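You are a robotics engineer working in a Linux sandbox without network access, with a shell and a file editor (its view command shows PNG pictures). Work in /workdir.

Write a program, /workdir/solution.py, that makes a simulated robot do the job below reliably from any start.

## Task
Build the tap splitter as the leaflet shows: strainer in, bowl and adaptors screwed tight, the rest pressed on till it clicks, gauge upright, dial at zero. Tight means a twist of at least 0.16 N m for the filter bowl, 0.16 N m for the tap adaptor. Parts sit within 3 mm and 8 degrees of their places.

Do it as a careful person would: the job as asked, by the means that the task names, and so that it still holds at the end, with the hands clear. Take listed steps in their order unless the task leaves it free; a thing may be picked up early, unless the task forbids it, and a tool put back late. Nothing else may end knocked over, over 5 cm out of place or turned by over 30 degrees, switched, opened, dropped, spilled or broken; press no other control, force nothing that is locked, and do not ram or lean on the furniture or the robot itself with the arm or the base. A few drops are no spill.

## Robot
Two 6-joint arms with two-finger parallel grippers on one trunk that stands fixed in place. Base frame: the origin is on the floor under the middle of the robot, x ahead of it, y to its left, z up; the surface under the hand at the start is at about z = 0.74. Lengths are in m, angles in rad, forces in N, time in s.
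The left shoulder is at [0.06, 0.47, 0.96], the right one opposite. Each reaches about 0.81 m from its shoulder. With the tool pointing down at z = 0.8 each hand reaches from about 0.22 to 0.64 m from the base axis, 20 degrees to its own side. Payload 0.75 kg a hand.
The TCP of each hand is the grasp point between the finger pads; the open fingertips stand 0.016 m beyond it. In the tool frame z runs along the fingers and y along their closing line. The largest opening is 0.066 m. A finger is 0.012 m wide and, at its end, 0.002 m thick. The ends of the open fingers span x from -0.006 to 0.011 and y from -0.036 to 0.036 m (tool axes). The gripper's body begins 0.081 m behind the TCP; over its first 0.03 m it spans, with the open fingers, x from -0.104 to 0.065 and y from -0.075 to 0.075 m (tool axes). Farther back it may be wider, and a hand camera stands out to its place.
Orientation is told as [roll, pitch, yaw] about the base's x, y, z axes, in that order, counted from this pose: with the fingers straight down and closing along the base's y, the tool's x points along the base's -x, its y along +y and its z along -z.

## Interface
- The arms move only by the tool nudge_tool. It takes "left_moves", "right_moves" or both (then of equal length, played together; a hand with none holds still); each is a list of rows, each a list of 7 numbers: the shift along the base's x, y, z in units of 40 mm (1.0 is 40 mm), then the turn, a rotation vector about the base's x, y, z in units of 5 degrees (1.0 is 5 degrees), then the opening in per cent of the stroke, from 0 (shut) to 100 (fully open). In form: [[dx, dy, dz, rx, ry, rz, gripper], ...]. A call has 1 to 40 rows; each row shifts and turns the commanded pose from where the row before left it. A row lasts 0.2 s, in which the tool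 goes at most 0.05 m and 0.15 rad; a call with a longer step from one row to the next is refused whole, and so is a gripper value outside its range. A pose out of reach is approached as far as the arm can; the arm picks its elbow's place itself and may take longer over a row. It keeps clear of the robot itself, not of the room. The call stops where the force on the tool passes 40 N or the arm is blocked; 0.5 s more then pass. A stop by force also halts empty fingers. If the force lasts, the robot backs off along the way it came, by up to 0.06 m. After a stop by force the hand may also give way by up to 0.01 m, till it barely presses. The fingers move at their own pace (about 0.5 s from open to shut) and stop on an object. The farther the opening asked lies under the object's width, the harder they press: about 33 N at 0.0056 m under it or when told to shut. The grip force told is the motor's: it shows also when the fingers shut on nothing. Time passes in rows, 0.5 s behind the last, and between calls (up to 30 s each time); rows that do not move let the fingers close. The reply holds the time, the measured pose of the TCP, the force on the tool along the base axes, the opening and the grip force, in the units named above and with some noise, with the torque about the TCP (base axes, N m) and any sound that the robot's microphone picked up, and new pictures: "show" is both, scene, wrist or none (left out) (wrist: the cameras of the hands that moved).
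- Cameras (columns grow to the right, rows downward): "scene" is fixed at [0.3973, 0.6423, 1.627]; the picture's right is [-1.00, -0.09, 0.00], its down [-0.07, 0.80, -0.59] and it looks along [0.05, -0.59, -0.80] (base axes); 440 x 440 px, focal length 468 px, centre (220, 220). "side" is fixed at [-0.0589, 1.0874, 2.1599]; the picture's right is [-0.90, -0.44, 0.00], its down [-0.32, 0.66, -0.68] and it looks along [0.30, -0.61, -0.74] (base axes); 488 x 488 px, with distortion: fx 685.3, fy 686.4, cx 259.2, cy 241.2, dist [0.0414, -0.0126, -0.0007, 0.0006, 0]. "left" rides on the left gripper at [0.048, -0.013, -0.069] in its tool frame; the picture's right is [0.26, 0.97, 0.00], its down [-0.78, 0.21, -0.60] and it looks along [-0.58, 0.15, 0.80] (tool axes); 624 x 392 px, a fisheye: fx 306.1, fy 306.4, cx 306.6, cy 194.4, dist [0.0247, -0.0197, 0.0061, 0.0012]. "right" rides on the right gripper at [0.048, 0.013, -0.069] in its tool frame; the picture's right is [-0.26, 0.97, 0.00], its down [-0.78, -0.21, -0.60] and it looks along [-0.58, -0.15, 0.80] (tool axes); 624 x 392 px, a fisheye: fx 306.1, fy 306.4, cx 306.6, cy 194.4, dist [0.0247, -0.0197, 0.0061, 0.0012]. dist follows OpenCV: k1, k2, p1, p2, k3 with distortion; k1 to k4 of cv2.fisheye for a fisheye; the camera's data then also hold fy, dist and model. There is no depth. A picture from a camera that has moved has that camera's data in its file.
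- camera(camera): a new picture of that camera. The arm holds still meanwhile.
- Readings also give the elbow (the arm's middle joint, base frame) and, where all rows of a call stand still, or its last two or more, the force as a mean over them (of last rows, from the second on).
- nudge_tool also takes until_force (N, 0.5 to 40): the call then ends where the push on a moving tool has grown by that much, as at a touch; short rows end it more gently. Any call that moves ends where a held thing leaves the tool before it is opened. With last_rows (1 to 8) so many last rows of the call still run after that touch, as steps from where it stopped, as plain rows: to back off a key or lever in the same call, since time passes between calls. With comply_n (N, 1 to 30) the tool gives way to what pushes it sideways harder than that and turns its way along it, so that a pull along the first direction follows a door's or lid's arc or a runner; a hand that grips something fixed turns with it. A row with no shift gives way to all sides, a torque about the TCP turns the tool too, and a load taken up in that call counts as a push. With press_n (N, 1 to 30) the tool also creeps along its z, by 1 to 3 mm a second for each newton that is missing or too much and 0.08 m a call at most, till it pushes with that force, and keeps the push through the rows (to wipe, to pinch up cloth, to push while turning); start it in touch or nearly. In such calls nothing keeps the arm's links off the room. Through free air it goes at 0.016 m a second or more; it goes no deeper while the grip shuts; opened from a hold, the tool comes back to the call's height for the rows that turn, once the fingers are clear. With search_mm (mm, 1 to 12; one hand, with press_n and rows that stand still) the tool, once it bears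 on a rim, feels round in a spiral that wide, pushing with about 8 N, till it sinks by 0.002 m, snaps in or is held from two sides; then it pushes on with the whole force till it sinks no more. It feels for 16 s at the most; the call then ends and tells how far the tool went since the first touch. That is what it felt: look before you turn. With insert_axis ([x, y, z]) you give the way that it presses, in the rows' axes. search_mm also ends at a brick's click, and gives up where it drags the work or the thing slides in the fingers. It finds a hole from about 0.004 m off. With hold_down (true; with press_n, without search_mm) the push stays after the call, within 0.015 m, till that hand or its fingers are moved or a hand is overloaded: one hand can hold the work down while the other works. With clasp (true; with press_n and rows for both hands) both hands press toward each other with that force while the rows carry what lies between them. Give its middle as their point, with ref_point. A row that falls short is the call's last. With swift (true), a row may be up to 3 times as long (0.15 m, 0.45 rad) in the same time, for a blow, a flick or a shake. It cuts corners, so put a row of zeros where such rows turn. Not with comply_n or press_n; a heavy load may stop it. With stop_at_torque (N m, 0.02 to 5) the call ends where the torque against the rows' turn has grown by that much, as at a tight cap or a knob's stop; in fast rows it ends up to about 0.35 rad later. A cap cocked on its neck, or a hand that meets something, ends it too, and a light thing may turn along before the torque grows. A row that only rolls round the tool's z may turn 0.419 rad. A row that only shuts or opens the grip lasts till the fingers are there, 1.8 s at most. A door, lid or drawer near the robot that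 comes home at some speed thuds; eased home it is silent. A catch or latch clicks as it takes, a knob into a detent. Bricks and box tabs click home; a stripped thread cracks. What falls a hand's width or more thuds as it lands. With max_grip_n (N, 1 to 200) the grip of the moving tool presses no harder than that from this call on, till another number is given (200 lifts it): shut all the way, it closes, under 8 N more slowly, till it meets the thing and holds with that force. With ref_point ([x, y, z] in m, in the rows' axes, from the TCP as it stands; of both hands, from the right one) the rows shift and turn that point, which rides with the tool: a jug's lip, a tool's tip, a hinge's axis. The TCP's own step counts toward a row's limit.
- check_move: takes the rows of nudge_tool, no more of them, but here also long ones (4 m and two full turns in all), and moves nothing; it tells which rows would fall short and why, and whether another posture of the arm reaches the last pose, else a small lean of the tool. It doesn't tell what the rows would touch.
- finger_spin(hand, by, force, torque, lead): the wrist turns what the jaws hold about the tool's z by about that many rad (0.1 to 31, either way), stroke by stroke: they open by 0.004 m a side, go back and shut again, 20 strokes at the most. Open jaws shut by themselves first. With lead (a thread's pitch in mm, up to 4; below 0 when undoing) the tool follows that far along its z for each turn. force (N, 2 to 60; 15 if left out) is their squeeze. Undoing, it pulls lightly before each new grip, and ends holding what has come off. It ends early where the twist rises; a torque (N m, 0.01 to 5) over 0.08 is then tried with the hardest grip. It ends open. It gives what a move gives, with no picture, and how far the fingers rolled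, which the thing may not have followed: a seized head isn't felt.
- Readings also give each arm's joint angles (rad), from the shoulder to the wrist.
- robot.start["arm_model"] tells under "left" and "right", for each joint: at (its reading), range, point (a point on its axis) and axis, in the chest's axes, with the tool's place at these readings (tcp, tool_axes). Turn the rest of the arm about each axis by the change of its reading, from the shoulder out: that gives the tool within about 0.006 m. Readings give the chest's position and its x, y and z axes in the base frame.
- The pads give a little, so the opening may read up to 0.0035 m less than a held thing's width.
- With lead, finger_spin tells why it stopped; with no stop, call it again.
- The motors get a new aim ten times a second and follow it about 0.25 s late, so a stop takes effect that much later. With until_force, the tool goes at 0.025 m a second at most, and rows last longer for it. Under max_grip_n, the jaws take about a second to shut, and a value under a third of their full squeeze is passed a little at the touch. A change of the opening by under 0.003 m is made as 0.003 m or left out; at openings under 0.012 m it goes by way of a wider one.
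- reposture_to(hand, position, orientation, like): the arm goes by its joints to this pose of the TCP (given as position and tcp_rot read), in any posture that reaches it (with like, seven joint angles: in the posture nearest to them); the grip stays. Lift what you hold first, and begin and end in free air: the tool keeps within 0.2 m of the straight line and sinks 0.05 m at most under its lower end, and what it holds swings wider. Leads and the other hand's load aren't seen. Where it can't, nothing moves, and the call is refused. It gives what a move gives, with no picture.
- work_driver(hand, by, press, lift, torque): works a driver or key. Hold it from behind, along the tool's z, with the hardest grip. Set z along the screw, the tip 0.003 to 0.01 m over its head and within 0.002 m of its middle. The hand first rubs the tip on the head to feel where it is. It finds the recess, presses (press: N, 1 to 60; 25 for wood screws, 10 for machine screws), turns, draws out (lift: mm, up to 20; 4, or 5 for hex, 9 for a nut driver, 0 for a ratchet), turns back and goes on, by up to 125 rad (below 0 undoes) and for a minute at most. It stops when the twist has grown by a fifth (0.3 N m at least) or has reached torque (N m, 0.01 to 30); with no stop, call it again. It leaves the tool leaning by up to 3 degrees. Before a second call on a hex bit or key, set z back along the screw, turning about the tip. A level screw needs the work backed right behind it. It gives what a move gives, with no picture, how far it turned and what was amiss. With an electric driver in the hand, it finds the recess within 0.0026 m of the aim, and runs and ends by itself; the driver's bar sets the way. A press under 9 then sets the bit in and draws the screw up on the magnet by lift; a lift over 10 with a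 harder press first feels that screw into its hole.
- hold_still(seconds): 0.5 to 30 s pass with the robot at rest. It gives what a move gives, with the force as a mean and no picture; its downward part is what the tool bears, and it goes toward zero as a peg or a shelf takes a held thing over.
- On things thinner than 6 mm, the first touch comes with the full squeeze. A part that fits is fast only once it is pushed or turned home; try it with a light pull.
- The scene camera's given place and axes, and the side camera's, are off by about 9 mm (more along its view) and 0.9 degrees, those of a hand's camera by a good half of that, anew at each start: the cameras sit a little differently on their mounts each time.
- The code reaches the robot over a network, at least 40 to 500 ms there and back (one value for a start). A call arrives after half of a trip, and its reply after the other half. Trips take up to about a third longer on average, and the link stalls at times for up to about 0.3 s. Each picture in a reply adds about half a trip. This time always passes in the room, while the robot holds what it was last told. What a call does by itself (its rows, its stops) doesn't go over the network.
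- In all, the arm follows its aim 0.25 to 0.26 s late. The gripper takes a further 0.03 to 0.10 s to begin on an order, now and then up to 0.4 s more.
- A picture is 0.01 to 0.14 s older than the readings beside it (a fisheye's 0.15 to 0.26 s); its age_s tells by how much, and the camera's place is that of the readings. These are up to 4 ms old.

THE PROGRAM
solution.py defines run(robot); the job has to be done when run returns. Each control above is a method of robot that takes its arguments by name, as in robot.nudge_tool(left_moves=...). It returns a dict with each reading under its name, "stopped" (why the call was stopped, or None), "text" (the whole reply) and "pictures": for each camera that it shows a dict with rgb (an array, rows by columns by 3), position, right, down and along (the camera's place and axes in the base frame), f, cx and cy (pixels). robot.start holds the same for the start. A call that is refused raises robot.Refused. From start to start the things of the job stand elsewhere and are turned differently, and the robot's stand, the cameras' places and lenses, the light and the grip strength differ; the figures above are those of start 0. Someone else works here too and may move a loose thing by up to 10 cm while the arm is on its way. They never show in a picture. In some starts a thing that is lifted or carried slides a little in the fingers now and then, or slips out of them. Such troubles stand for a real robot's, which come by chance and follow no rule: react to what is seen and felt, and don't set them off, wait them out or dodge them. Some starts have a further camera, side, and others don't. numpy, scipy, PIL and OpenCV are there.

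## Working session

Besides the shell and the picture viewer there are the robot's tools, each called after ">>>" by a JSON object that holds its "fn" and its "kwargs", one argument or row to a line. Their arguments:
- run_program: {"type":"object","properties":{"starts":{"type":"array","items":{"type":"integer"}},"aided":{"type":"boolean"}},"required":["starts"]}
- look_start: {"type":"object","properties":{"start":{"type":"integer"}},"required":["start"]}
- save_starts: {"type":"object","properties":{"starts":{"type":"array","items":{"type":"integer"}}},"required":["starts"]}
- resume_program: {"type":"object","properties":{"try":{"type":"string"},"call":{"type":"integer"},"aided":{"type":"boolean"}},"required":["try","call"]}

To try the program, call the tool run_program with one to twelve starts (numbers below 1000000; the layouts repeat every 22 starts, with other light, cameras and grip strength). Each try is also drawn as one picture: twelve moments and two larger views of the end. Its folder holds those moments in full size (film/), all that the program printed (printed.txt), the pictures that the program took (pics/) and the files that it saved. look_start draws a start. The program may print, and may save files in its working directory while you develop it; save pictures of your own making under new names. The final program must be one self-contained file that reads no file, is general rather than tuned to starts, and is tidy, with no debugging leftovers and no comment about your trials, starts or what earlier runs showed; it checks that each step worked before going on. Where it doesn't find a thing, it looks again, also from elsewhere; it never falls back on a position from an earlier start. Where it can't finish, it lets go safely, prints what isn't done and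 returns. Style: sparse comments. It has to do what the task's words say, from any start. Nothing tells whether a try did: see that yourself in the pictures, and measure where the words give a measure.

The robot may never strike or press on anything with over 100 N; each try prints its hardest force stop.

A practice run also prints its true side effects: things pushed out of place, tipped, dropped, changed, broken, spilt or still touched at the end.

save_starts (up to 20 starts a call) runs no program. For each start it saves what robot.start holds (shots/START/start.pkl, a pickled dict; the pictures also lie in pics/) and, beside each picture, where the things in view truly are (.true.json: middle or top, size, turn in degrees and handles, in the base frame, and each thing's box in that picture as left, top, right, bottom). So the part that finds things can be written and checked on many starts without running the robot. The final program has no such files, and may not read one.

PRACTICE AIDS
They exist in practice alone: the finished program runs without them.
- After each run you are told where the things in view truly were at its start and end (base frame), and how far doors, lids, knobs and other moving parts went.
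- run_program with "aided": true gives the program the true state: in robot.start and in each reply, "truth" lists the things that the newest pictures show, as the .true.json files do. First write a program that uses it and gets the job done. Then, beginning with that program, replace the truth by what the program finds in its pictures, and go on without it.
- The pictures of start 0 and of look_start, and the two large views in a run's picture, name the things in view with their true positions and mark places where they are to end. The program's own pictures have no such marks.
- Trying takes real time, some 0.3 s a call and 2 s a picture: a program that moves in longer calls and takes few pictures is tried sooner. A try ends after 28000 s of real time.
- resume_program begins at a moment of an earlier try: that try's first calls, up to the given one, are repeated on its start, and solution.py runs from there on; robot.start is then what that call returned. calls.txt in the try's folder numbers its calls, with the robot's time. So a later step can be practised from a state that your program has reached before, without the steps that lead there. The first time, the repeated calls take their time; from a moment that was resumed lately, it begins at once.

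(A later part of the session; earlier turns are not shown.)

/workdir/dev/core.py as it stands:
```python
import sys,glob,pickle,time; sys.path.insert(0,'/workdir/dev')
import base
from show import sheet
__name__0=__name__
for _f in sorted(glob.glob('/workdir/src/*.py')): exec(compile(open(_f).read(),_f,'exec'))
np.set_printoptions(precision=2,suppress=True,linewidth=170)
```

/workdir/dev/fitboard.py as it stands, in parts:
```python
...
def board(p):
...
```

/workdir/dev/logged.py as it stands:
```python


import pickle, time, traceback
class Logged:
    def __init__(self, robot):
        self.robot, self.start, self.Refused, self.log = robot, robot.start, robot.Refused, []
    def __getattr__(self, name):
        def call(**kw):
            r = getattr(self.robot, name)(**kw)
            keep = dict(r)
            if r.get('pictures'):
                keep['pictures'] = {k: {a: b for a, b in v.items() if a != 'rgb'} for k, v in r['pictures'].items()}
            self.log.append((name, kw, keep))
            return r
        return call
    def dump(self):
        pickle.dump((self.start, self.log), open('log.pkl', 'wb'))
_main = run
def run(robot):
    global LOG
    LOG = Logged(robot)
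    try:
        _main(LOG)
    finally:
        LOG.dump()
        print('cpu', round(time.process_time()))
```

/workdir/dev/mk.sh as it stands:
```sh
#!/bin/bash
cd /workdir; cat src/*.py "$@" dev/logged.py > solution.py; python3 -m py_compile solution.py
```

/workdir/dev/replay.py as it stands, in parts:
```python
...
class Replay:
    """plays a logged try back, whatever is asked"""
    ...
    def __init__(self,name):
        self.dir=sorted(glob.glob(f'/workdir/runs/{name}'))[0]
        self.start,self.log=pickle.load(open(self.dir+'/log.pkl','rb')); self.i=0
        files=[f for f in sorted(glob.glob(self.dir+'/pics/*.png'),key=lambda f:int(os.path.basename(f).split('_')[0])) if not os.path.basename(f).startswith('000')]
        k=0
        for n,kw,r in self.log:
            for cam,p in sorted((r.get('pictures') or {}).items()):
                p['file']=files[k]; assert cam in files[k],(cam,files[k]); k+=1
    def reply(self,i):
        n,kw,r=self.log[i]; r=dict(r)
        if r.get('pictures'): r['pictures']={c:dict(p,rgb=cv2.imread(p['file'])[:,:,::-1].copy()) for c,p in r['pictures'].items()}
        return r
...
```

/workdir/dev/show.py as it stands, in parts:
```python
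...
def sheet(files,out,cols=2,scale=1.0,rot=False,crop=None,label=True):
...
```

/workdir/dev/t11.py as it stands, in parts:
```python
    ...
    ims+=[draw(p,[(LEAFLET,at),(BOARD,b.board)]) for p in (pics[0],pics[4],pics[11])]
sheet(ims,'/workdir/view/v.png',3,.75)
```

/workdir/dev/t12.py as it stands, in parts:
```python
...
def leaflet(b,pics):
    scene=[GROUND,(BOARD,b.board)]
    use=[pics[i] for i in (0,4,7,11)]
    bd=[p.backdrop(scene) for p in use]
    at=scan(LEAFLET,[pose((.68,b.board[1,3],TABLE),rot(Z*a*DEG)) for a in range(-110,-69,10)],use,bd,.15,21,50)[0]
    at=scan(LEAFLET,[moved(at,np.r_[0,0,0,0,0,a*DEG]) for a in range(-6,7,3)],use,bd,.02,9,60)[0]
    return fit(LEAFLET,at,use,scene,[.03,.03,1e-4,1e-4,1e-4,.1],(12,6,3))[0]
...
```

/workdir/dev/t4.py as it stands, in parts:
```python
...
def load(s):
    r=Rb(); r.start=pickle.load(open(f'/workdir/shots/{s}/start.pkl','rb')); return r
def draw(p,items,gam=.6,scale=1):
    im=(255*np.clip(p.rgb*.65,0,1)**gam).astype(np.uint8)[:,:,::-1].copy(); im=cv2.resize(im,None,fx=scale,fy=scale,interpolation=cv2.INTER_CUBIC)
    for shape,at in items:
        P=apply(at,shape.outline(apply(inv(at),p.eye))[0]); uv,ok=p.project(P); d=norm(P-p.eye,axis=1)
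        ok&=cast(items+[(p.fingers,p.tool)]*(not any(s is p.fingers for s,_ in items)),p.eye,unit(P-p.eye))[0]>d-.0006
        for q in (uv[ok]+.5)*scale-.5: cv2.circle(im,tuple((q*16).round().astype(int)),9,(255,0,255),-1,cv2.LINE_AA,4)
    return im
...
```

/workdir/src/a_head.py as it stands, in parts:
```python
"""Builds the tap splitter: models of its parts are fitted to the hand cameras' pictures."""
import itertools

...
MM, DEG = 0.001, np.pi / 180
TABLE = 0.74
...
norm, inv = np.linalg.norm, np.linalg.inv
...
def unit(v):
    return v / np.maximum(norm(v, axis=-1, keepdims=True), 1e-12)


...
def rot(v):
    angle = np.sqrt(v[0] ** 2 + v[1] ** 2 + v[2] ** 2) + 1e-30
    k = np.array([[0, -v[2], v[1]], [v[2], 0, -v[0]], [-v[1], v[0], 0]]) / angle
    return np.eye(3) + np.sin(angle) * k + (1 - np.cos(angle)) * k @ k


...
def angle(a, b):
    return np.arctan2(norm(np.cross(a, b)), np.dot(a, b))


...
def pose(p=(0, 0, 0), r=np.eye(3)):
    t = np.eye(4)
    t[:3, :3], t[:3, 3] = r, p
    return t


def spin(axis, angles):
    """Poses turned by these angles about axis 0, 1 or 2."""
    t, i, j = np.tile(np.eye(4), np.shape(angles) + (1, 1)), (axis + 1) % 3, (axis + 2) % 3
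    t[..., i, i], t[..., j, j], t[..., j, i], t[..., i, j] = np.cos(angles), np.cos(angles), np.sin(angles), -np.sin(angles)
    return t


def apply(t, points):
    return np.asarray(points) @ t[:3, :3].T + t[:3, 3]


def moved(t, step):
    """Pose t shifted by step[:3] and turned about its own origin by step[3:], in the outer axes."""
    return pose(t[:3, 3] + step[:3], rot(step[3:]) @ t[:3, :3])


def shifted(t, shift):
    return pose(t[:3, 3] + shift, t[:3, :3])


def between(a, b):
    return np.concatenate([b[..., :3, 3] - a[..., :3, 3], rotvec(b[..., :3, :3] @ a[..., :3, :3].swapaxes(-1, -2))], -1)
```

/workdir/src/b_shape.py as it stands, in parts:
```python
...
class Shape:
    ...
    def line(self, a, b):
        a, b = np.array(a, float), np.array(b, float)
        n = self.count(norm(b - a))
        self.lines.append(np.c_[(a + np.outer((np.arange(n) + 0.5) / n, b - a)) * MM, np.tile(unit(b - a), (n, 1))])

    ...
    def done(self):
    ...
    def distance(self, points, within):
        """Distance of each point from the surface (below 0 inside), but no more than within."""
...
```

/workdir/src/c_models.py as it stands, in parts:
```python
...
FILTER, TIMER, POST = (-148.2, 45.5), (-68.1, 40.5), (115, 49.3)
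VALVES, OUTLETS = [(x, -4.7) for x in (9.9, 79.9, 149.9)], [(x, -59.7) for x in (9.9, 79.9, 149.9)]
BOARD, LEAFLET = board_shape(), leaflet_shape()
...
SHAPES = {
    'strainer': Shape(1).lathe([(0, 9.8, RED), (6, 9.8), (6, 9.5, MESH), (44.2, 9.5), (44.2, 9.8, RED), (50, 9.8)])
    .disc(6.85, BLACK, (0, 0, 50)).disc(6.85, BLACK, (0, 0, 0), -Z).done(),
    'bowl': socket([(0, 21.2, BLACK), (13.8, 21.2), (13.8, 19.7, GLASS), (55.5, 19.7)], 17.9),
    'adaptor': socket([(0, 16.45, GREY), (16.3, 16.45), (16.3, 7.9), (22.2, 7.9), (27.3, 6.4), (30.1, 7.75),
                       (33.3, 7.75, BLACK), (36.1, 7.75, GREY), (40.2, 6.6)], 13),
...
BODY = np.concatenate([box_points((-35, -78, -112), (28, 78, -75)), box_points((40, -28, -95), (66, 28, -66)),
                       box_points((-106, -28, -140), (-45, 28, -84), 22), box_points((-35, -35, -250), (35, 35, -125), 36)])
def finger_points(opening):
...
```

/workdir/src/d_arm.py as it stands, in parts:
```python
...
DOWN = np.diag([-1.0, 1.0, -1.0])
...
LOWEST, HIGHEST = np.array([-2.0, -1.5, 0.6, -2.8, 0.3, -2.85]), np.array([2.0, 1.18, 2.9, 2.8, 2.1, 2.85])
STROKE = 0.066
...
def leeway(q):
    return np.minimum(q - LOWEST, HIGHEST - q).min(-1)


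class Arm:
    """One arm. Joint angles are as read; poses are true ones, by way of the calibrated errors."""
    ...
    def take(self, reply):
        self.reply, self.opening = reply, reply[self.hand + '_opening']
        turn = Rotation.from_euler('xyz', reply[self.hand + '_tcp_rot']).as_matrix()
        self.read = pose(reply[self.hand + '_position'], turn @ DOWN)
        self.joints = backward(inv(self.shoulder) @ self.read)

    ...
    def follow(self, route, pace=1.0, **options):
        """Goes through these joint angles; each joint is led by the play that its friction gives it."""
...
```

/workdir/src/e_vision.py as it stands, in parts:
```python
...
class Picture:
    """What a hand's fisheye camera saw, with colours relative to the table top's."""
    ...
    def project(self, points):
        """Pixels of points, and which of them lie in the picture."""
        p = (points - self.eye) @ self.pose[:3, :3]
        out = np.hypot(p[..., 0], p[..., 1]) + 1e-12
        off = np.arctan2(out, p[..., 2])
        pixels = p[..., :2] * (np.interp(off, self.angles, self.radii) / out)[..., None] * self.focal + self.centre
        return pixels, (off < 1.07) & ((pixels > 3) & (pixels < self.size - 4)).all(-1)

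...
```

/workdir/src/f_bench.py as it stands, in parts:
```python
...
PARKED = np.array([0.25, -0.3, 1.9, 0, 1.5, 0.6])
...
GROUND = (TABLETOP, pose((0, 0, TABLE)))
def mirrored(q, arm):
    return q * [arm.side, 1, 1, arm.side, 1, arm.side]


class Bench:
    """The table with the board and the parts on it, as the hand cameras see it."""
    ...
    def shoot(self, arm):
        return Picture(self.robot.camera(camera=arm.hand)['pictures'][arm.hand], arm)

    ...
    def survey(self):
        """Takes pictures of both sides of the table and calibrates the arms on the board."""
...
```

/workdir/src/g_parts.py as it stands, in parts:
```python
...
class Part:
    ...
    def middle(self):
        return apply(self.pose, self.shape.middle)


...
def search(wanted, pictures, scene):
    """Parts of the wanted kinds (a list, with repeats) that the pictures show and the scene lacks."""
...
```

```bash
cd /workdir && cat > src/h_plan.py <<'EOF'


# ---------------------------------------------------------------- grasps and routes

# Heights and widths (mm) at which each kind can be gripped.
GRIPS = dict(strainer=[(44, 19.6), (33, 19)], bowl=[(44, 39.4), (30, 39.4)], adaptor=[(9, 32.9)], handle=[(9, 17.6)],
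             dial=[(10.5, 41)], gauge=[(23, 44.5)], connector=[(37, 27.3), (15, 29.2)], sprinkler=[(45, 46.2), (16, 30)],
             nozzle=[(41, 25.4), (15, 29.4)])
PAD = np.array([3.6, 0, 8]) * MM
SLACK, APPROACH, WALL = 0.016, 0.05, 0.85
SPOTS = ([(0.33, y) for y in (0, 0.07, -0.07, 0.16, -0.16, 0.26, -0.26)]
         + [(x, s * y) for s in (1, -1) for x, y in ((0.34, 0.37), (0.43, 0.33), (0.44, 0.45), (0.53, 0.4), (0.52, 0.53))])


def grasps(kind):
    """Tool poses in a part's axes, in groups that its symmetry makes alike, and the width that each group grips."""
    shape, period = SHAPES[kind], KEYED.get(kind)
    alike = spin(2, np.arange(0, 2 * np.pi - 1e-6, period or 15 * DEG))
    found = []
    for (height, width), turn in itertools.product(GRIPS[kind], np.arange(0, period or 0.1, 15 * DEG)):
        if kind == 'handle' and abs(turn - np.pi / 2) < 0.01:
            height, width = 11, 43.6
        for pitch in np.arange(-135, 136, 7.5) * DEG:
            grasp = spin(2, turn) @ pose(Z * height * MM) @ spin(1, pitch) @ pose(r=DOWN) @ pose(-PAD)
            if shape.distance(apply(grasp, np.r_[finger_points(width * MM), BODY]), 0.01).min() > -1.2 * MM:
                found.append((alike @ grasp, width * MM))
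    return map(np.array, zip(*found))


def forearm(arm, q):
    elbow = arm.base @ spin(2, q[:, 0]) @ spin(1, q[:, 1]) @ pose((0.06, 0, 0.3)) @ spin(1, q[:, 2])
    return elbow[:, None, :3, 3] + np.linspace(0.06, 0.3, 7)[:, None] * elbow[:, None, :3, 2]


def clearance(arm, q, opening, scene, load=None, within=0.03):
    """For rows of joint angles: how near the arm comes to the table or to anything else in the scene."""
    q = np.reshape(q, (-1, 6))
    tools, fingers = arm.tool(q), finger_points(opening)
    own = np.concatenate([fingers, BODY] + ([] if load is None else [apply(load[1], load[0].corners[::2])]))
    points = np.concatenate([np.einsum('nij,mj->nmi', tools[:, :3, :3], own) + tools[:, None, :3, 3], forearm(arm, q)], 1)
    padding = np.zeros(points.shape[1])
    padding[len(fingers):len(fingers) + len(BODY)], padding[len(own):] = 0.006, 0.04
    gaps = np.minimum(points[..., 2] - TABLE + 0.003, WALL - points[..., 0])
    for shape, at in scene:
        gaps = np.minimum(gaps, shape.distance(apply(inv(at), points.reshape(-1, 3)), within + 0.04).reshape(gaps.shape))
    return np.minimum((gaps - padding).min(1), within)


def route(arm, goal, scene, load=None):
    """Joint angles to pass on the way to the goal, with as little lift as keeps the arm well clear."""
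    start, opening = arm.planned, max(arm.opening, arm.grip / 100 * STROKE)
    lifts = [np.array([0, -a, b, 0, a - b, 0]) for a, b in ((0.08, 0), (0.16, 0), (0.3, 0.1), (0.5, 0.3), (0.7, 0.45))]
    ways = ([[goal]] + [[start + lift, goal + lift, goal] for lift in lifts]
            + [[start + lifts[2], mirrored(PARKED, arm), goal + lifts[2], goal]])
    ends = clearance(arm, [start, goal], opening, scene, load)
    best = (-np.inf, None)
    for way in ways:
        way = [np.clip(q, LOWEST, HIGHEST) for q in way[:-1]] + [goal]
        path = np.concatenate([np.linspace(a, b, int(abs(b - a).max() / 0.06) + 3) for a, b in zip([start] + way, way)])
        places = arm.tool(path)[:, :3, 3]
        needed = np.minimum(0.025, np.minimum(ends[0] + 0.2 * norm(places - places[0], axis=1),
                                              ends[1] + 0.2 * norm(places - places[-1], axis=1)))
        spare = (clearance(arm, path, opening, scene, load) - needed).min()
        if spare > -0.003:
            return way
        best = max(best, (spare, way), key=lambda b: b[0])
    return best[1]


def straight(arm, start, goal, step=0.012):
    move = between(start, goal)
    count = int(max(norm(move[:3]) / step, norm(move[3:]) / 0.12)) + 1
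    return list(arm.solve(np.array([moved(start, move * (k + 1) / count) for k in range(count)])))


def withdrawn(tool, distance=APPROACH):
    """The tool drawn back from a grasp, between straight up and along its fingers."""
    return shifted(tool, distance * unit(Z - tool[:3, 2]))


class Planner:
    """Finds the cheapest chain of grasps and set-downs that brings a part to its seat."""

    def __init__(self, arms, part, seat, scene, held=None, staged=False):
        self.arms, self.part, self.scene = arms, part, scene
        self.grasps, self.widths = grasps(part.kind)
        if held:
            alike = self.grasps[0] @ inv(self.grasps[0, 0])
            self.grasps, self.widths = np.r_[self.grasps, [alike @ inv(held.grasp)]], np.r_[self.widths, held.width]
        self.start = (arms.index(held.arm), len(self.widths) - 1) if held else None
        self.places = np.array([seat, part.pose] + (self.stages() if staged else []))
        self.costs = np.stack([self.rough(arm) for arm in arms], 1)
        self.checked = np.zeros(self.costs.shape, bool)
        if held:
            self.costs[1] = np.inf

    def stages(self):
        kind, places = self.part.kind, []
        tilt = angle(self.part.pose[:3, 2], Z)
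        free = [s for s in SPOTS if all(shape.distance(apply(inv(at), [(*s, TABLE + 0.01)]), 0.1)[0] > 0.055 for shape, at in self.scene)]
        for rest in RESTS[kind]:
            own = angle(rest[:3, 2], Z)
            if own < 0.1 or 1.2 < own < 2.1 and tilt > 0.5:
                turns = np.arange(0, 2 * np.pi if own > 0.1 else KEYED.get(kind, 0.1), 30 * DEG)
                places += [pose((*spot, 0)) @ spin(2, turn) @ rest for spot in free for turn in turns]
        return places

    def rough(self, arm):
        """Costs by place, group of grasps and member, from reach and lean alone."""
        down = -np.einsum('pj,gmj->pgm', self.places[:, 2, :3], self.grasps[..., :3, 2])
        sideways = abs(np.einsum('pj,gmj->pgm', self.places[:, 2, :3], self.grasps[..., :3, 1]))
        chosen = np.nonzero((down > np.cos(56 * DEG)) & (sideways < 0.55))
        tools = self.places[chosen[0]] @ self.grasps[chosen[1:]]
        room = np.minimum(leeway(arm.solve(tools)), leeway(arm.solve(pose(Z * APPROACH) @ tools)) + 0.02)
        lean = np.arccos(np.minimum(down[chosen], 1)) / (45 * DEG)
        costs = np.full(down.shape, np.inf)
        costs[chosen] = np.where(room > 0.03, 0.04 / np.maximum(room, 0.03) + 3 * sideways[chosen]
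                                 + np.where(chosen[0] == 0, 3 * lean + 8 * lean ** 3, lean ** 2), np.inf)
        return costs

    def check(self, node):
        """The cost of the nearness to other things at one grasp."""
        place, side, group, member = node
        arm, tool = self.arms[side], self.places[place] @ self.grasps[group, member]
        tools = [tool, withdrawn(tool, 0.02), withdrawn(tool)]
        if place == 0 and self.part.kind in SCREWED:
            tools += [self.places[0] @ spin(2, -a * DEG) @ self.grasps[group, member] for a in (25, 50, 75)]
        q = arm.solve(np.array(tools))
        gap = clearance(arm, q, min(self.widths[group] + SLACK, STROKE), self.scene).min()
        return np.inf if gap < 0.002 or leeway(q).min() < 0.01 else (0.004 / gap) ** 2

    def solve(self, steps):
        """A list of (arm, tool at the pick or None if held, place, grasp there, width), or None."""
        for _ in range(1500):
            costs = self.costs.min(3)
            holding, lying = [costs[0]], []
            for _ in range(steps - 1):
                lying.append((costs + holding[-1]).min((1, 2)) + 5)
                lying[-1][:2] = np.inf
                holding.append((costs + lying[-1][:, None, None]).min(0))
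            totals = np.array(holding) + (costs[1] if self.start is None else np.inf)
            if self.start:
                totals[:, self.start[0], self.start[1]] = np.array(holding)[:, self.start[0], self.start[1]]
            left, *hold = np.unravel_index(totals.argmin(), totals.shape)
            self.total, nodes, place = totals.min(), [], 1
            if self.total == np.inf:
                return None
            for left in range(left, -1, -1):
                goal = (costs[:, hold[0], hold[1]] + lying[left - 1]).argmin() if left else 0
                nodes += [(p, *hold, self.costs[p, hold[0], hold[1]].argmin()) for p in (place, goal)]
                if left:
                    place, hold = goal, np.unravel_index((costs[goal] + holding[left - 1]).argmin(), costs.shape[1:])
            fresh = {n for n in nodes[bool(self.start):] if not self.checked[n]}
            for node in fresh:
                self.costs[node] += self.check(node)
                self.checked[node] = True
            if not fresh:
                return [Move(self.arms[a[1]], self.grasps[a[2:]], self.places[b[0]], self.grasps[b[2:]], self.widths[a[2]], b[0] == 0)
                        for a, b in zip(nodes[::2], nodes[1::2])]
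        return None


Move = collections.namedtuple('Move', 'arm take place put width final')
SCREWED = ('bowl', 'adaptor')


def plan(arms, part, seat, scene, held=None):
    """The next move that brings the part toward its seat, or None."""
    planner = Planner(arms, part, seat, scene, held)
    moves = planner.solve(1)
    if planner.total > 8 or not moves:
        planner = Planner(arms, part, seat, scene, held, True)
        moves = planner.solve(4) or moves
    plan.last = planner, moves
    return moves and moves[0]
EOF
sed -i 's/^import itertools/import collections\nimport itertools/' src/a_head.py
cd dev && cat > t13.py <<'EOF'
from t12 import *
from t4 import load
STEPS=([('strainer',FILTER,40),('bowl',FILTER,51)]+[('adaptor',o,49.5) for o in OUTLETS]+[('handle',v,47.5) for v in VALVES]+[('gauge',POST,55),('dial',TIMER,52.5)]+[(k,o,66) for k,o in zip(('connector','sprinkler','nozzle'),OUTLETS)])
if __name__=='__main__':
  for s in map(int,sys.argv[1:]):
    try: board,leaf,found=pickle.load(open(f'/tmp/f{s}.pkl','rb'))
    except Exception:
        b,pics,extra=pickle.load(open(f'/tmp/b{s}.pkl','rb')); leaf=leaflet(b,pics); board=b.board
        found=[(p.kind,p.pose) for p in search([k for k,n in COUNTS.items() for _ in range(n)],pics,[GROUND,(BOARD,board),(LEAFLET,leaf)])]
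        pickle.dump((board,leaf,found),open(f'/tmp/f{s}.pkl','wb'))
    r=load(s); arms=[Arm(r,h) for h in ('left','right')]
    parts=[Part(*f) for f in found]; done=[]
    print('start',s,board[1,3].round(3))
    for kind,xy,z in STEPS:
        part=[p for p in parts if p.kind==kind and p not in done][0]; seat=board@pose(np.r_[xy,z]*MM); t0=time.time()
        scene=[(BOARD,board),(LEAFLET,leaf)]+[(p.shape,p.pose) for p in parts if p is not part]
        plan(arms,part,seat,scene); pl,moves=plan.last
        at=part.pose; txt=''
        for m in moves or []:
            txt+=' | %s %d->%d h%d %s'%(m.arm.hand[0],angle((at@m.take)[:3,2],-Z)/DEG,angle((m.place@m.put)[:3,2],-Z)/DEG,round(apply(m.take,PAD)[2]*1e3),'' if m.final else apply(m.place,part.shape.middle)[:2]); at=m.place
        print('  ',kind.ljust(9),part.middle[:2],'%.1f'%pl.total,txt,'%.1fs'%(time.time()-t0),pl.checked.sum())
        part.pose=seat; done.append(part)
EOF
python3 t13.py 0 2 13
```

```text
start 0 0.018
   strainer  [0.28 0.17] 0.9  | l 7->7 h44  0.1s 48
   bowl      [0.52 0.26] 8.8  | l 46->45 h44 [0.33 0.16] | l 7->7 h30  0.6s 150
   adaptor   [ 0.42 -0.46] inf  0.1s 0
   adaptor   [ 0.62 -0.22] inf  0.1s 0
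   adaptor   [ 0.4  -0.14] inf  0.1s 0
   handle    [0.65 0.37] 6.4  | l 22->22 h9  0.1s 14
   handle    [0.41 0.23] 8.2  | l 0->0 h11 [0.33 0.  ] | r 14->14 h11  1.5s 451
   handle    [0.47 0.34] 6.7  | l 0->0 h11 [0.33 0.  ] | r 0->0 h11  1.1s 328
   gauge     [0.59 0.34] 7.2  | l 0->0 h23 [0.33 0.  ] | r 14->14 h23  1.0s 146
   dial      [0.59 0.26] 10.7  | l 0->0 h11 [0.33 0.16] | l 14->14 h11  6.5s 1954
   connector [ 0.55 -0.47] 14.7  | r 3->3 h15 [ 0.33 -0.07] | l 48->45 h37 [0.43 0.33] | l 7->7 h15  4.7s 1517
   sprinkler [ 0.6  -0.34] 0.5  | r 0->0 h45  0.1s 24
   nozzle    [ 0.39 -0.31] 8.0  | r 50->45 h41 [ 0.33 -0.16] | r 0->0 h41  2.7s 529
start 2 0.074
   strainer  [0.43 0.46] 0.3  | l 0->0 h44  0.2s 78
   bowl      [0.54 0.45] 7.8  | l 39->52 h30 [0.52 0.53] | l 0->0 h44  1.3s 388
   adaptor   [ 0.42 -0.19] inf  0.1s 0
   adaptor   [ 0.67 -0.26] inf  0.1s 0
   adaptor   [ 0.68 -0.36] inf  0.1s 0
   handle    [0.66 0.26] 5.5  | l 14->14 h9  0.2s 38
   handle    [0.78 0.49] inf  0.2s 0
   handle    [0.63 0.03] inf  0.2s 0
   gauge     [0.63 0.41] 9.3  | l 7->7 h23 [0.33 0.07] | r 22->22 h23  0.8s 101
   dial      [0.51 0.37] 3.3  | l 7->7 h10  0.4s 96
   connector [ 0.52 -0.15] 14.0  | r 3->3 h15 [ 0.33 -0.07] | l 48->45 h37 [0.33 0.16] | l 0->0 h37  3.6s 1150
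   sprinkler [ 0.55 -0.23] 1.7  | r 14->14 h45  0.0s 15
   nozzle    [ 0.41 -0.37] 8.1  | r 50->45 h41 [ 0.33 -0.16] | r 0->0 h41  1.8s 538
start 13 -0.133
   strainer  [0.33 0.11] 5.2  | l 29->29 h44  0.1s 18
   bowl      [0.41 0.23] 13.8  | l 48->45 h44  0.4s 61
   adaptor   [ 0.48 -0.38] inf  0.1s 0
   adaptor   [ 0.53 -0.4 ] inf  0.1s 0
   adaptor   [ 0.5  -0.51] inf  0.1s 0
   handle    [0.65 0.27] 8.3  | l 22->22 h11 [ 0.33 -0.07] | r 0->0 h11  1.1s 331
   handle    [0.66 0.35] 7.5  | l 14->14 h11 [0.33 0.  ] | r 0->0 h11  1.0s 304
   handle    [ 0.62 -0.07] inf  0.3s 8
   gauge     [0.56 0.32] 5.7  | l 0->0 h23 [0.33 0.  ] | r 0->0 h23  1.8s 543
   dial      [0.48 0.13] 10.8  | l 0->0 h11 [0.33 0.  ] | r 14->14 h11  2.4s 832
   connector [ 0.33 -0.32] 13.3  | r 2->3 h15 [ 0.53 -0.4 ] | r 48->45 h37 [ 0.44 -0.45] | r 0->0 h37  3.6s 1268
   sprinkler [ 0.32 -0.22] 0.2  | r 0->0 h45  0.1s 37
   nozzle    [ 0.54 -0.59] 8.3  | r 50->45 h41 [ 0.33 -0.16] | r 0->0 h41  2.3s 629
```

```bash
cd /workdir && cat > dev/x2.py <<'EOF'


def run(robot):
    b = Bench(robot)
    b.survey()
    L, R = b.arms
    pts = np.array([0.35, -0.06, 0.94])
    t = pose((0, 0, 0), rot(Z * -90 * DEG) @ rot(Y * -45 * DEG) @ DOWN)
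    t[:3, 3] = pts + (0, 0.0, 0.25) - (t @ L.mount)[:3, 3]
    q = L.solve(t); print(q, leeway(q))
    L.follow([q, q, q]); b.shoot(L)
    R.grip = 50
    t = pose((0.35, 0.04, 0.94), rot(X * 90 * DEG) @ DOWN)
    q = R.solve(t); print(q)
    for k, a in enumerate(np.linspace(-2.7, 2.7, 13)):
        q[5] = a
        R.follow(([q - [0, 0.15, 0, 0, 0, 0]] if k == 0 else []) + [q.copy()] * 3); b.shoot(L)
    R.grip = 100
    for a in (2.7, 1.35, 0):
        q[5] = a
        R.follow([q.copy()] * 4); b.shoot(L)
EOF
cd dev && python3 - <<'EOF'
from t4 import *
r=load(0); L,R=[Arm(r,h) for h in ('left','right')]
t = pose((0, 0, 0), rot(Z * -90 * DEG) @ rot(Y * -45 * DEG) @ DOWN)
t[:3, 3] = np.array([.35,-.06,1.19]) - (t @ L.mount)[:3, 3]
print(t, L.solve(t), (t@L.mount)[:3,2])
t = pose((0.35, 0.04, 0.94), rot(X * 90 * DEG) @ DOWN); print(t,R.solve(t))
print(r.start['arm_model']['left']['range'])
EOF
```

```text
[[-0.    1.    0.    0.36]
 [ 0.71  0.   -0.71 -0.14]
 [-0.71  0.   -0.71  1.17]
 [ 0.    0.    0.    1.  ]] [-1.    0.81  0.2  -0.4   1.45  0.48] [ 0.15 -0.98 -0.16]
[[-1.    0.    0.    0.35]
 [ 0.    0.    1.    0.04]
 [ 0.    1.   -0.    0.94]
 [ 0.    0.    0.    1.  ]] [ 0.82  0.64  1.78  2.25  1.07 -1.03]
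[[-3.05433, 3.05433], [-1.81514, 1.22173], [0.0, 0.0], [0.03491, 3.10669], [-3.05433, 3.05433], [-1.8326, 2.19911], [-3.05433, 3.05433]]
```

```bash
cd /workdir && sed -i 's/rot(Z \* -90 \* DEG) @ rot(Y \* -45 \* DEG)/rot(Z * 90 * DEG) @ rot(Y * 45 * DEG)/' dev/x2.py && cd dev && python3 - <<'EOF'
from t4 import *
r=load(0); L,R=[Arm(r,h) for h in ('left','right')]
t = pose((0, 0, 0), rot(Z * 90 * DEG) @ rot(Y * 45 * DEG) @ DOWN)
t[:3, 3] = np.array([.35,-.06,1.19]) - (t @ L.mount)[:3, 3]
print(t, L.solve(t), (t@L.mount)[:3,2])
EOF
cd .. && dev/mk.sh dev/x2.py
```

```text
[[-0.   -1.   -0.    0.34]
 [-0.71  0.   -0.71 -0.08]
 [ 0.71  0.   -0.71  1.11]
 [ 0.    0.    0.    1.  ]] [-0.97  0.49  0.9  -0.46  1.1  -2.47] [-0.15 -0.16 -0.98]
```

>>> {"fn": "run_program", "kwargs": {
  "starts": [0]
}}

```text
start 0: the program ran to its end; ended at 123 s after 68 calls; force stops 0; side effects: none; picture: runs/011_start0/film.png
truly, at the start (base frame, m): mesh strainer middle [0.278, 0.171, 0.765], turned -138.0 degrees; filter bowl middle [0.509, 0.266, 0.762], turned 129.0 degrees; tap adaptor middle [0.399, -0.141, 0.754], turned 8.0 degrees; tap adaptor middle [0.619, -0.219, 0.754], turned -152.0 degrees; tap adaptor middle [0.412, -0.459, 0.754], turned -61.0 degrees; valve handle middle [0.65, 0.376, 0.75], turned -132.0 degrees; valve handle middle [0.407, 0.236, 0.75], turned -118.0 degrees; valve handle middle [0.469, 0.337, 0.75], turned -176.0 degrees; timer dial middle [0.586, 0.262, 0.749], turned -3.0 degrees; pressure gauge middle [0.583, 0.342, 0.755], turned -9.0 degrees; hose connector middle [0.544, -0.466, 0.754], turned 16.0 degrees; sprinkler head middle [0.6, -0.343, 0.764], turned -8.0 degrees; spray nozzle middle [0.388, -0.311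, 0.754], turned 97.0 degrees
truly, at the end (base frame, m): mesh strainer middle [0.278, 0.171, 0.765], turned -138.0 degrees; filter bowl middle [0.509, 0.266, 0.762], turned 129.0 degrees; tap adaptor middle [0.399, -0.141, 0.754], turned 8.0 degrees; tap adaptor middle [0.619, -0.219, 0.754], turned -152.0 degrees; tap adaptor middle [0.412, -0.459, 0.754], turned -61.0 degrees; valve handle middle [0.65, 0.376, 0.75], turned -132.0 degrees; valve handle middle [0.407, 0.236, 0.75], turned -118.0 degrees; valve handle middle [0.469, 0.337, 0.75], turned -176.0 degrees; timer dial middle [0.586, 0.262, 0.749], turned -3.0 degrees; pressure gauge middle [0.583, 0.342, 0.755], turned -9.0 degrees; hose connector middle [0.544, -0.466, 0.754], turned 16.0 degrees; sprinkler head middle [0.6, -0.343, 0.764], turned -8.0 degrees; spray nozzle middle [0.388, -0.311, 0.754], turned 97.0 degrees
[-0.96349822  0.48889787  0.91108908 -0.46021716  1.11572229 -2.51148836] 0.3110890828972419
[ 0.7930085   0.6314197   1.78239768  2.27217154  1.09587688 -1.0262581 ]
cpu 6
```

```bash
cd /workdir/dev && cat > t14.py <<'EOF'
from replay import *
r=Replay('011_start0'); b=Bench(r); b.survey(); L,R=b.arms
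views=[]
for i in range(r.i,len(r.log)):
    n,kw,_=r.log[i]; rep=r.reply(i)
    if n=='camera': views.append((Picture(rep['pictures']['left'],L),R.tool(),R.opening))
    else:
        for a in b.arms: a.take(rep)
L.robot=R.robot=None
pickle.dump(views,open('/tmp/grip.pkl','wb'))
ims=[]
for p,t,o in views[1:]:
    im=draw(p,[]); uv,ok=p.project(apply(t,np.r_[finger_points(o),BODY]))
    ims.append(im)
sheet(ims[::2]+ims[-3:],'/workdir/view/v.png',3,.9)
EOF
python3 t14.py
```

```text
(no output)
```

View /workdir/view/v.png

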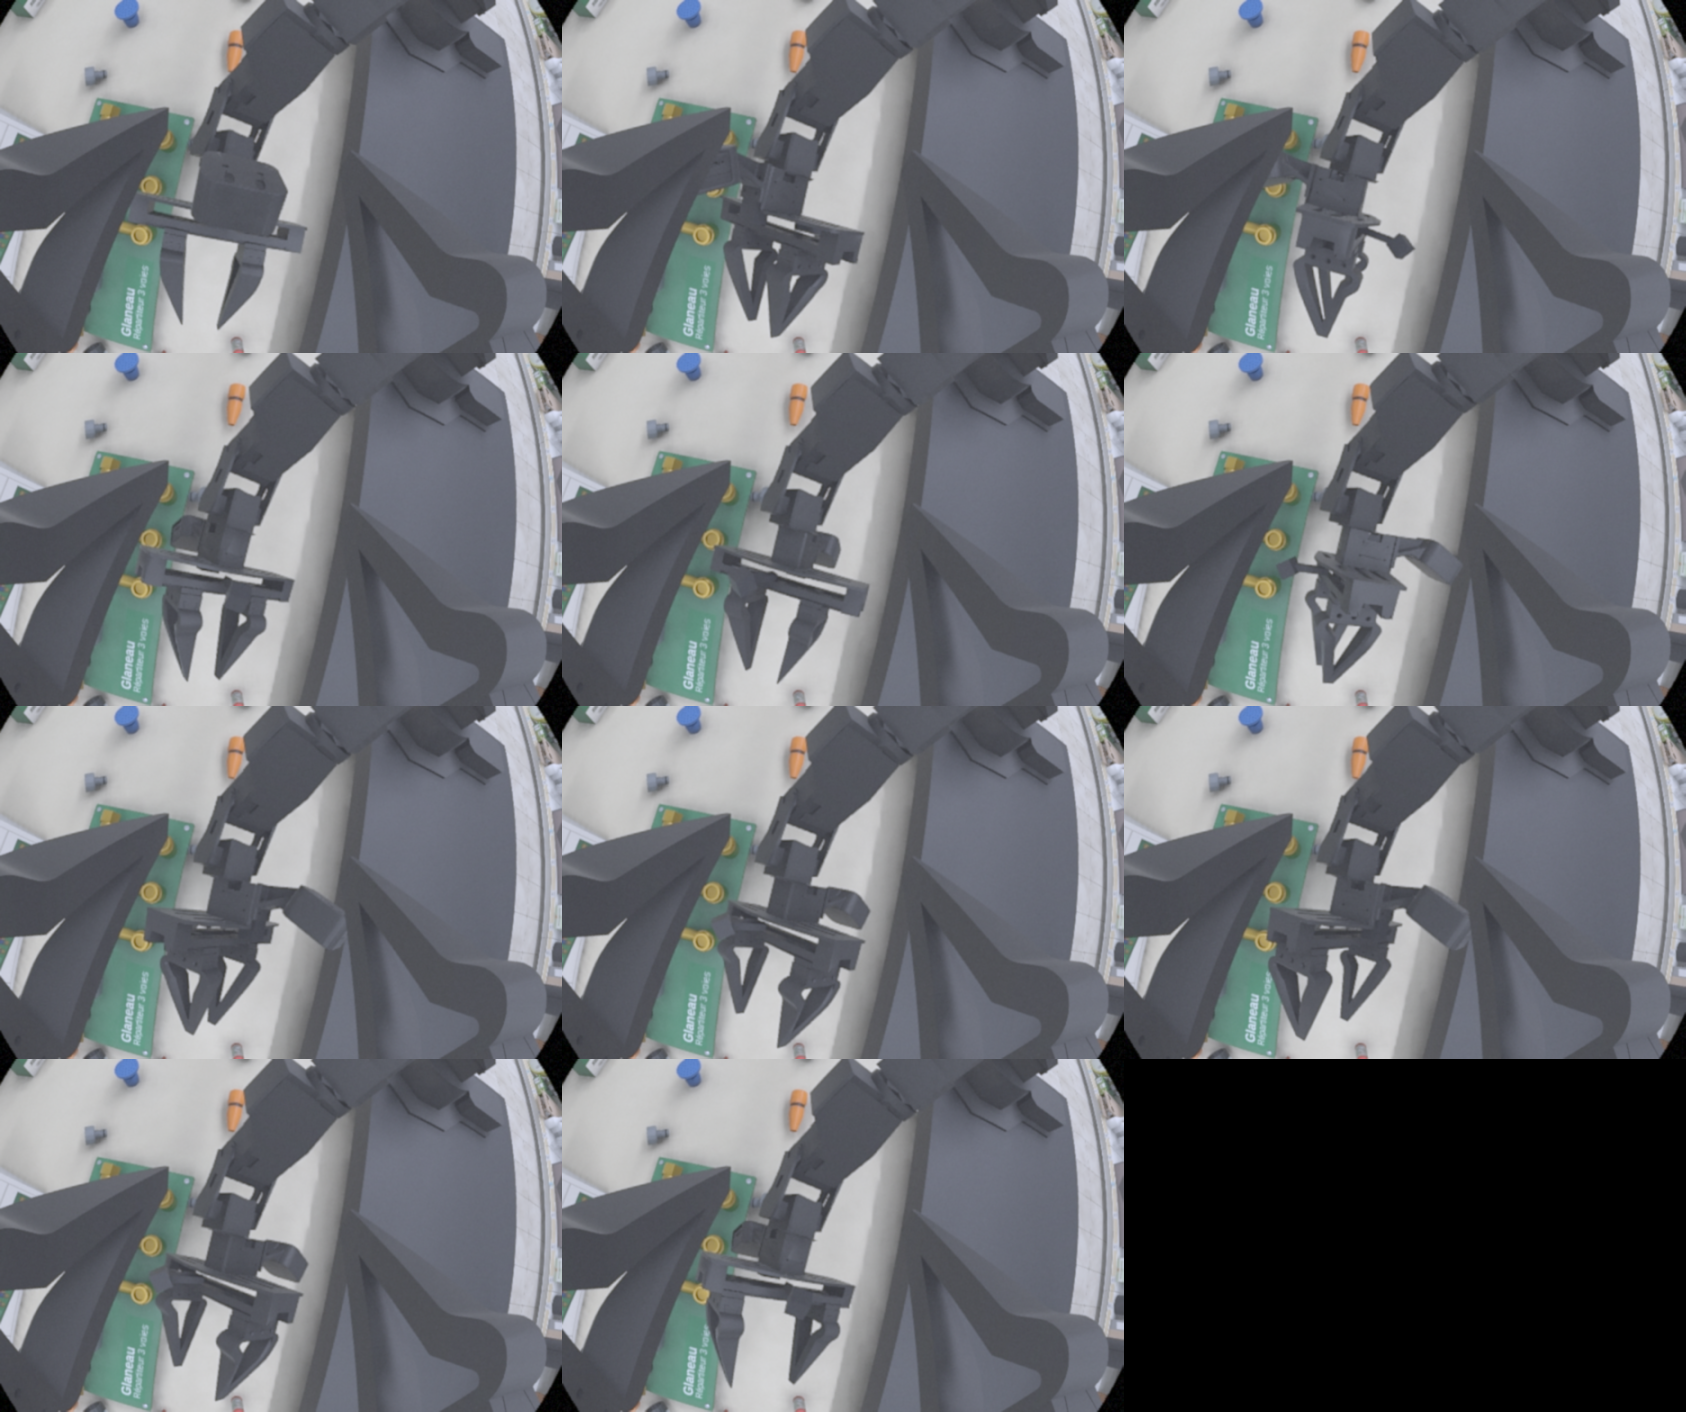

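```bash
cd /workdir/dev && cat > t15.py <<'EOF'
from replay import *
views=pickle.load(open('/tmp/grip.pkl','rb'))
bg=views[0][0]
ax=[np.arange(-125,90,1.5),np.arange(-95,96,1.5),np.arange(-230,25,1.5)]
P=np.stack(np.meshgrid(*ax,indexing='ij'),-1).reshape(-1,3).astype(np.float32)*MM
cnt=np.zeros(len(P),np.uint8)
for p,t,o in views[1:14]:
    free=(p.tints[...,2]>-.75)|(abs(p.tints[...,0])>.07)|(p.tints[...,1]>.05)
    free=ndimage.binary_opening(free)
    for i in range(0,len(P),500000):
        uv,ok=p.project(apply(t,P[i:i+500000])); u,v=np.where(ok[:,None],uv+.5,0).astype(int).T
        cnt[i:i+500000]+=free[v,u]&ok
V=(cnt==0).reshape([len(a) for a in ax])
lab,n=ndimage.label(V); 
ims=[]
old=np.r_[finger_points(.033),BODY]/MM
for drop,(i,j) in ((1,(0,2)),(0,(1,2)),(2,(0,1))):
    W=V if drop!=2 else V[:,:,(ax[2]>-150)&(ax[2]<-60)]
    m=W.sum(drop).T; im=np.dstack([np.where(m>0,200-np.minimum(m*4,150),255).astype(np.uint8)]*3); k=4.5
    im=cv2.resize(im,None,fx=k,fy=k,interpolation=cv2.INTER_NEAREST); s=k/1.5
    for g in range(-220,100,20):
        cv2.line(im,(int((g-ax[i][0])*s),0),(int((g-ax[i][0])*s),2000),(255,180,120),1); cv2.putText(im,str(g),(int((g-ax[i][0])*s),12),0,.4,(255,0,0))
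        cv2.line(im,(0,int((g-ax[j][0])*s)),(2000,int((g-ax[j][0])*s)),(255,180,120),1); cv2.putText(im,str(g),(0,int((g-ax[j][0])*s)),0,.4,(255,0,0))
    for q in old: cv2.circle(im,(int((q[i]-ax[i][0])*s),int((q[j]-ax[j][0])*s)),2,(0,0,255),-1)
    ims.append(im)
sheet(ims,'/workdir/view/v.png',3,1)
EOF
python3 t15.py
```

```text
(no output)
```

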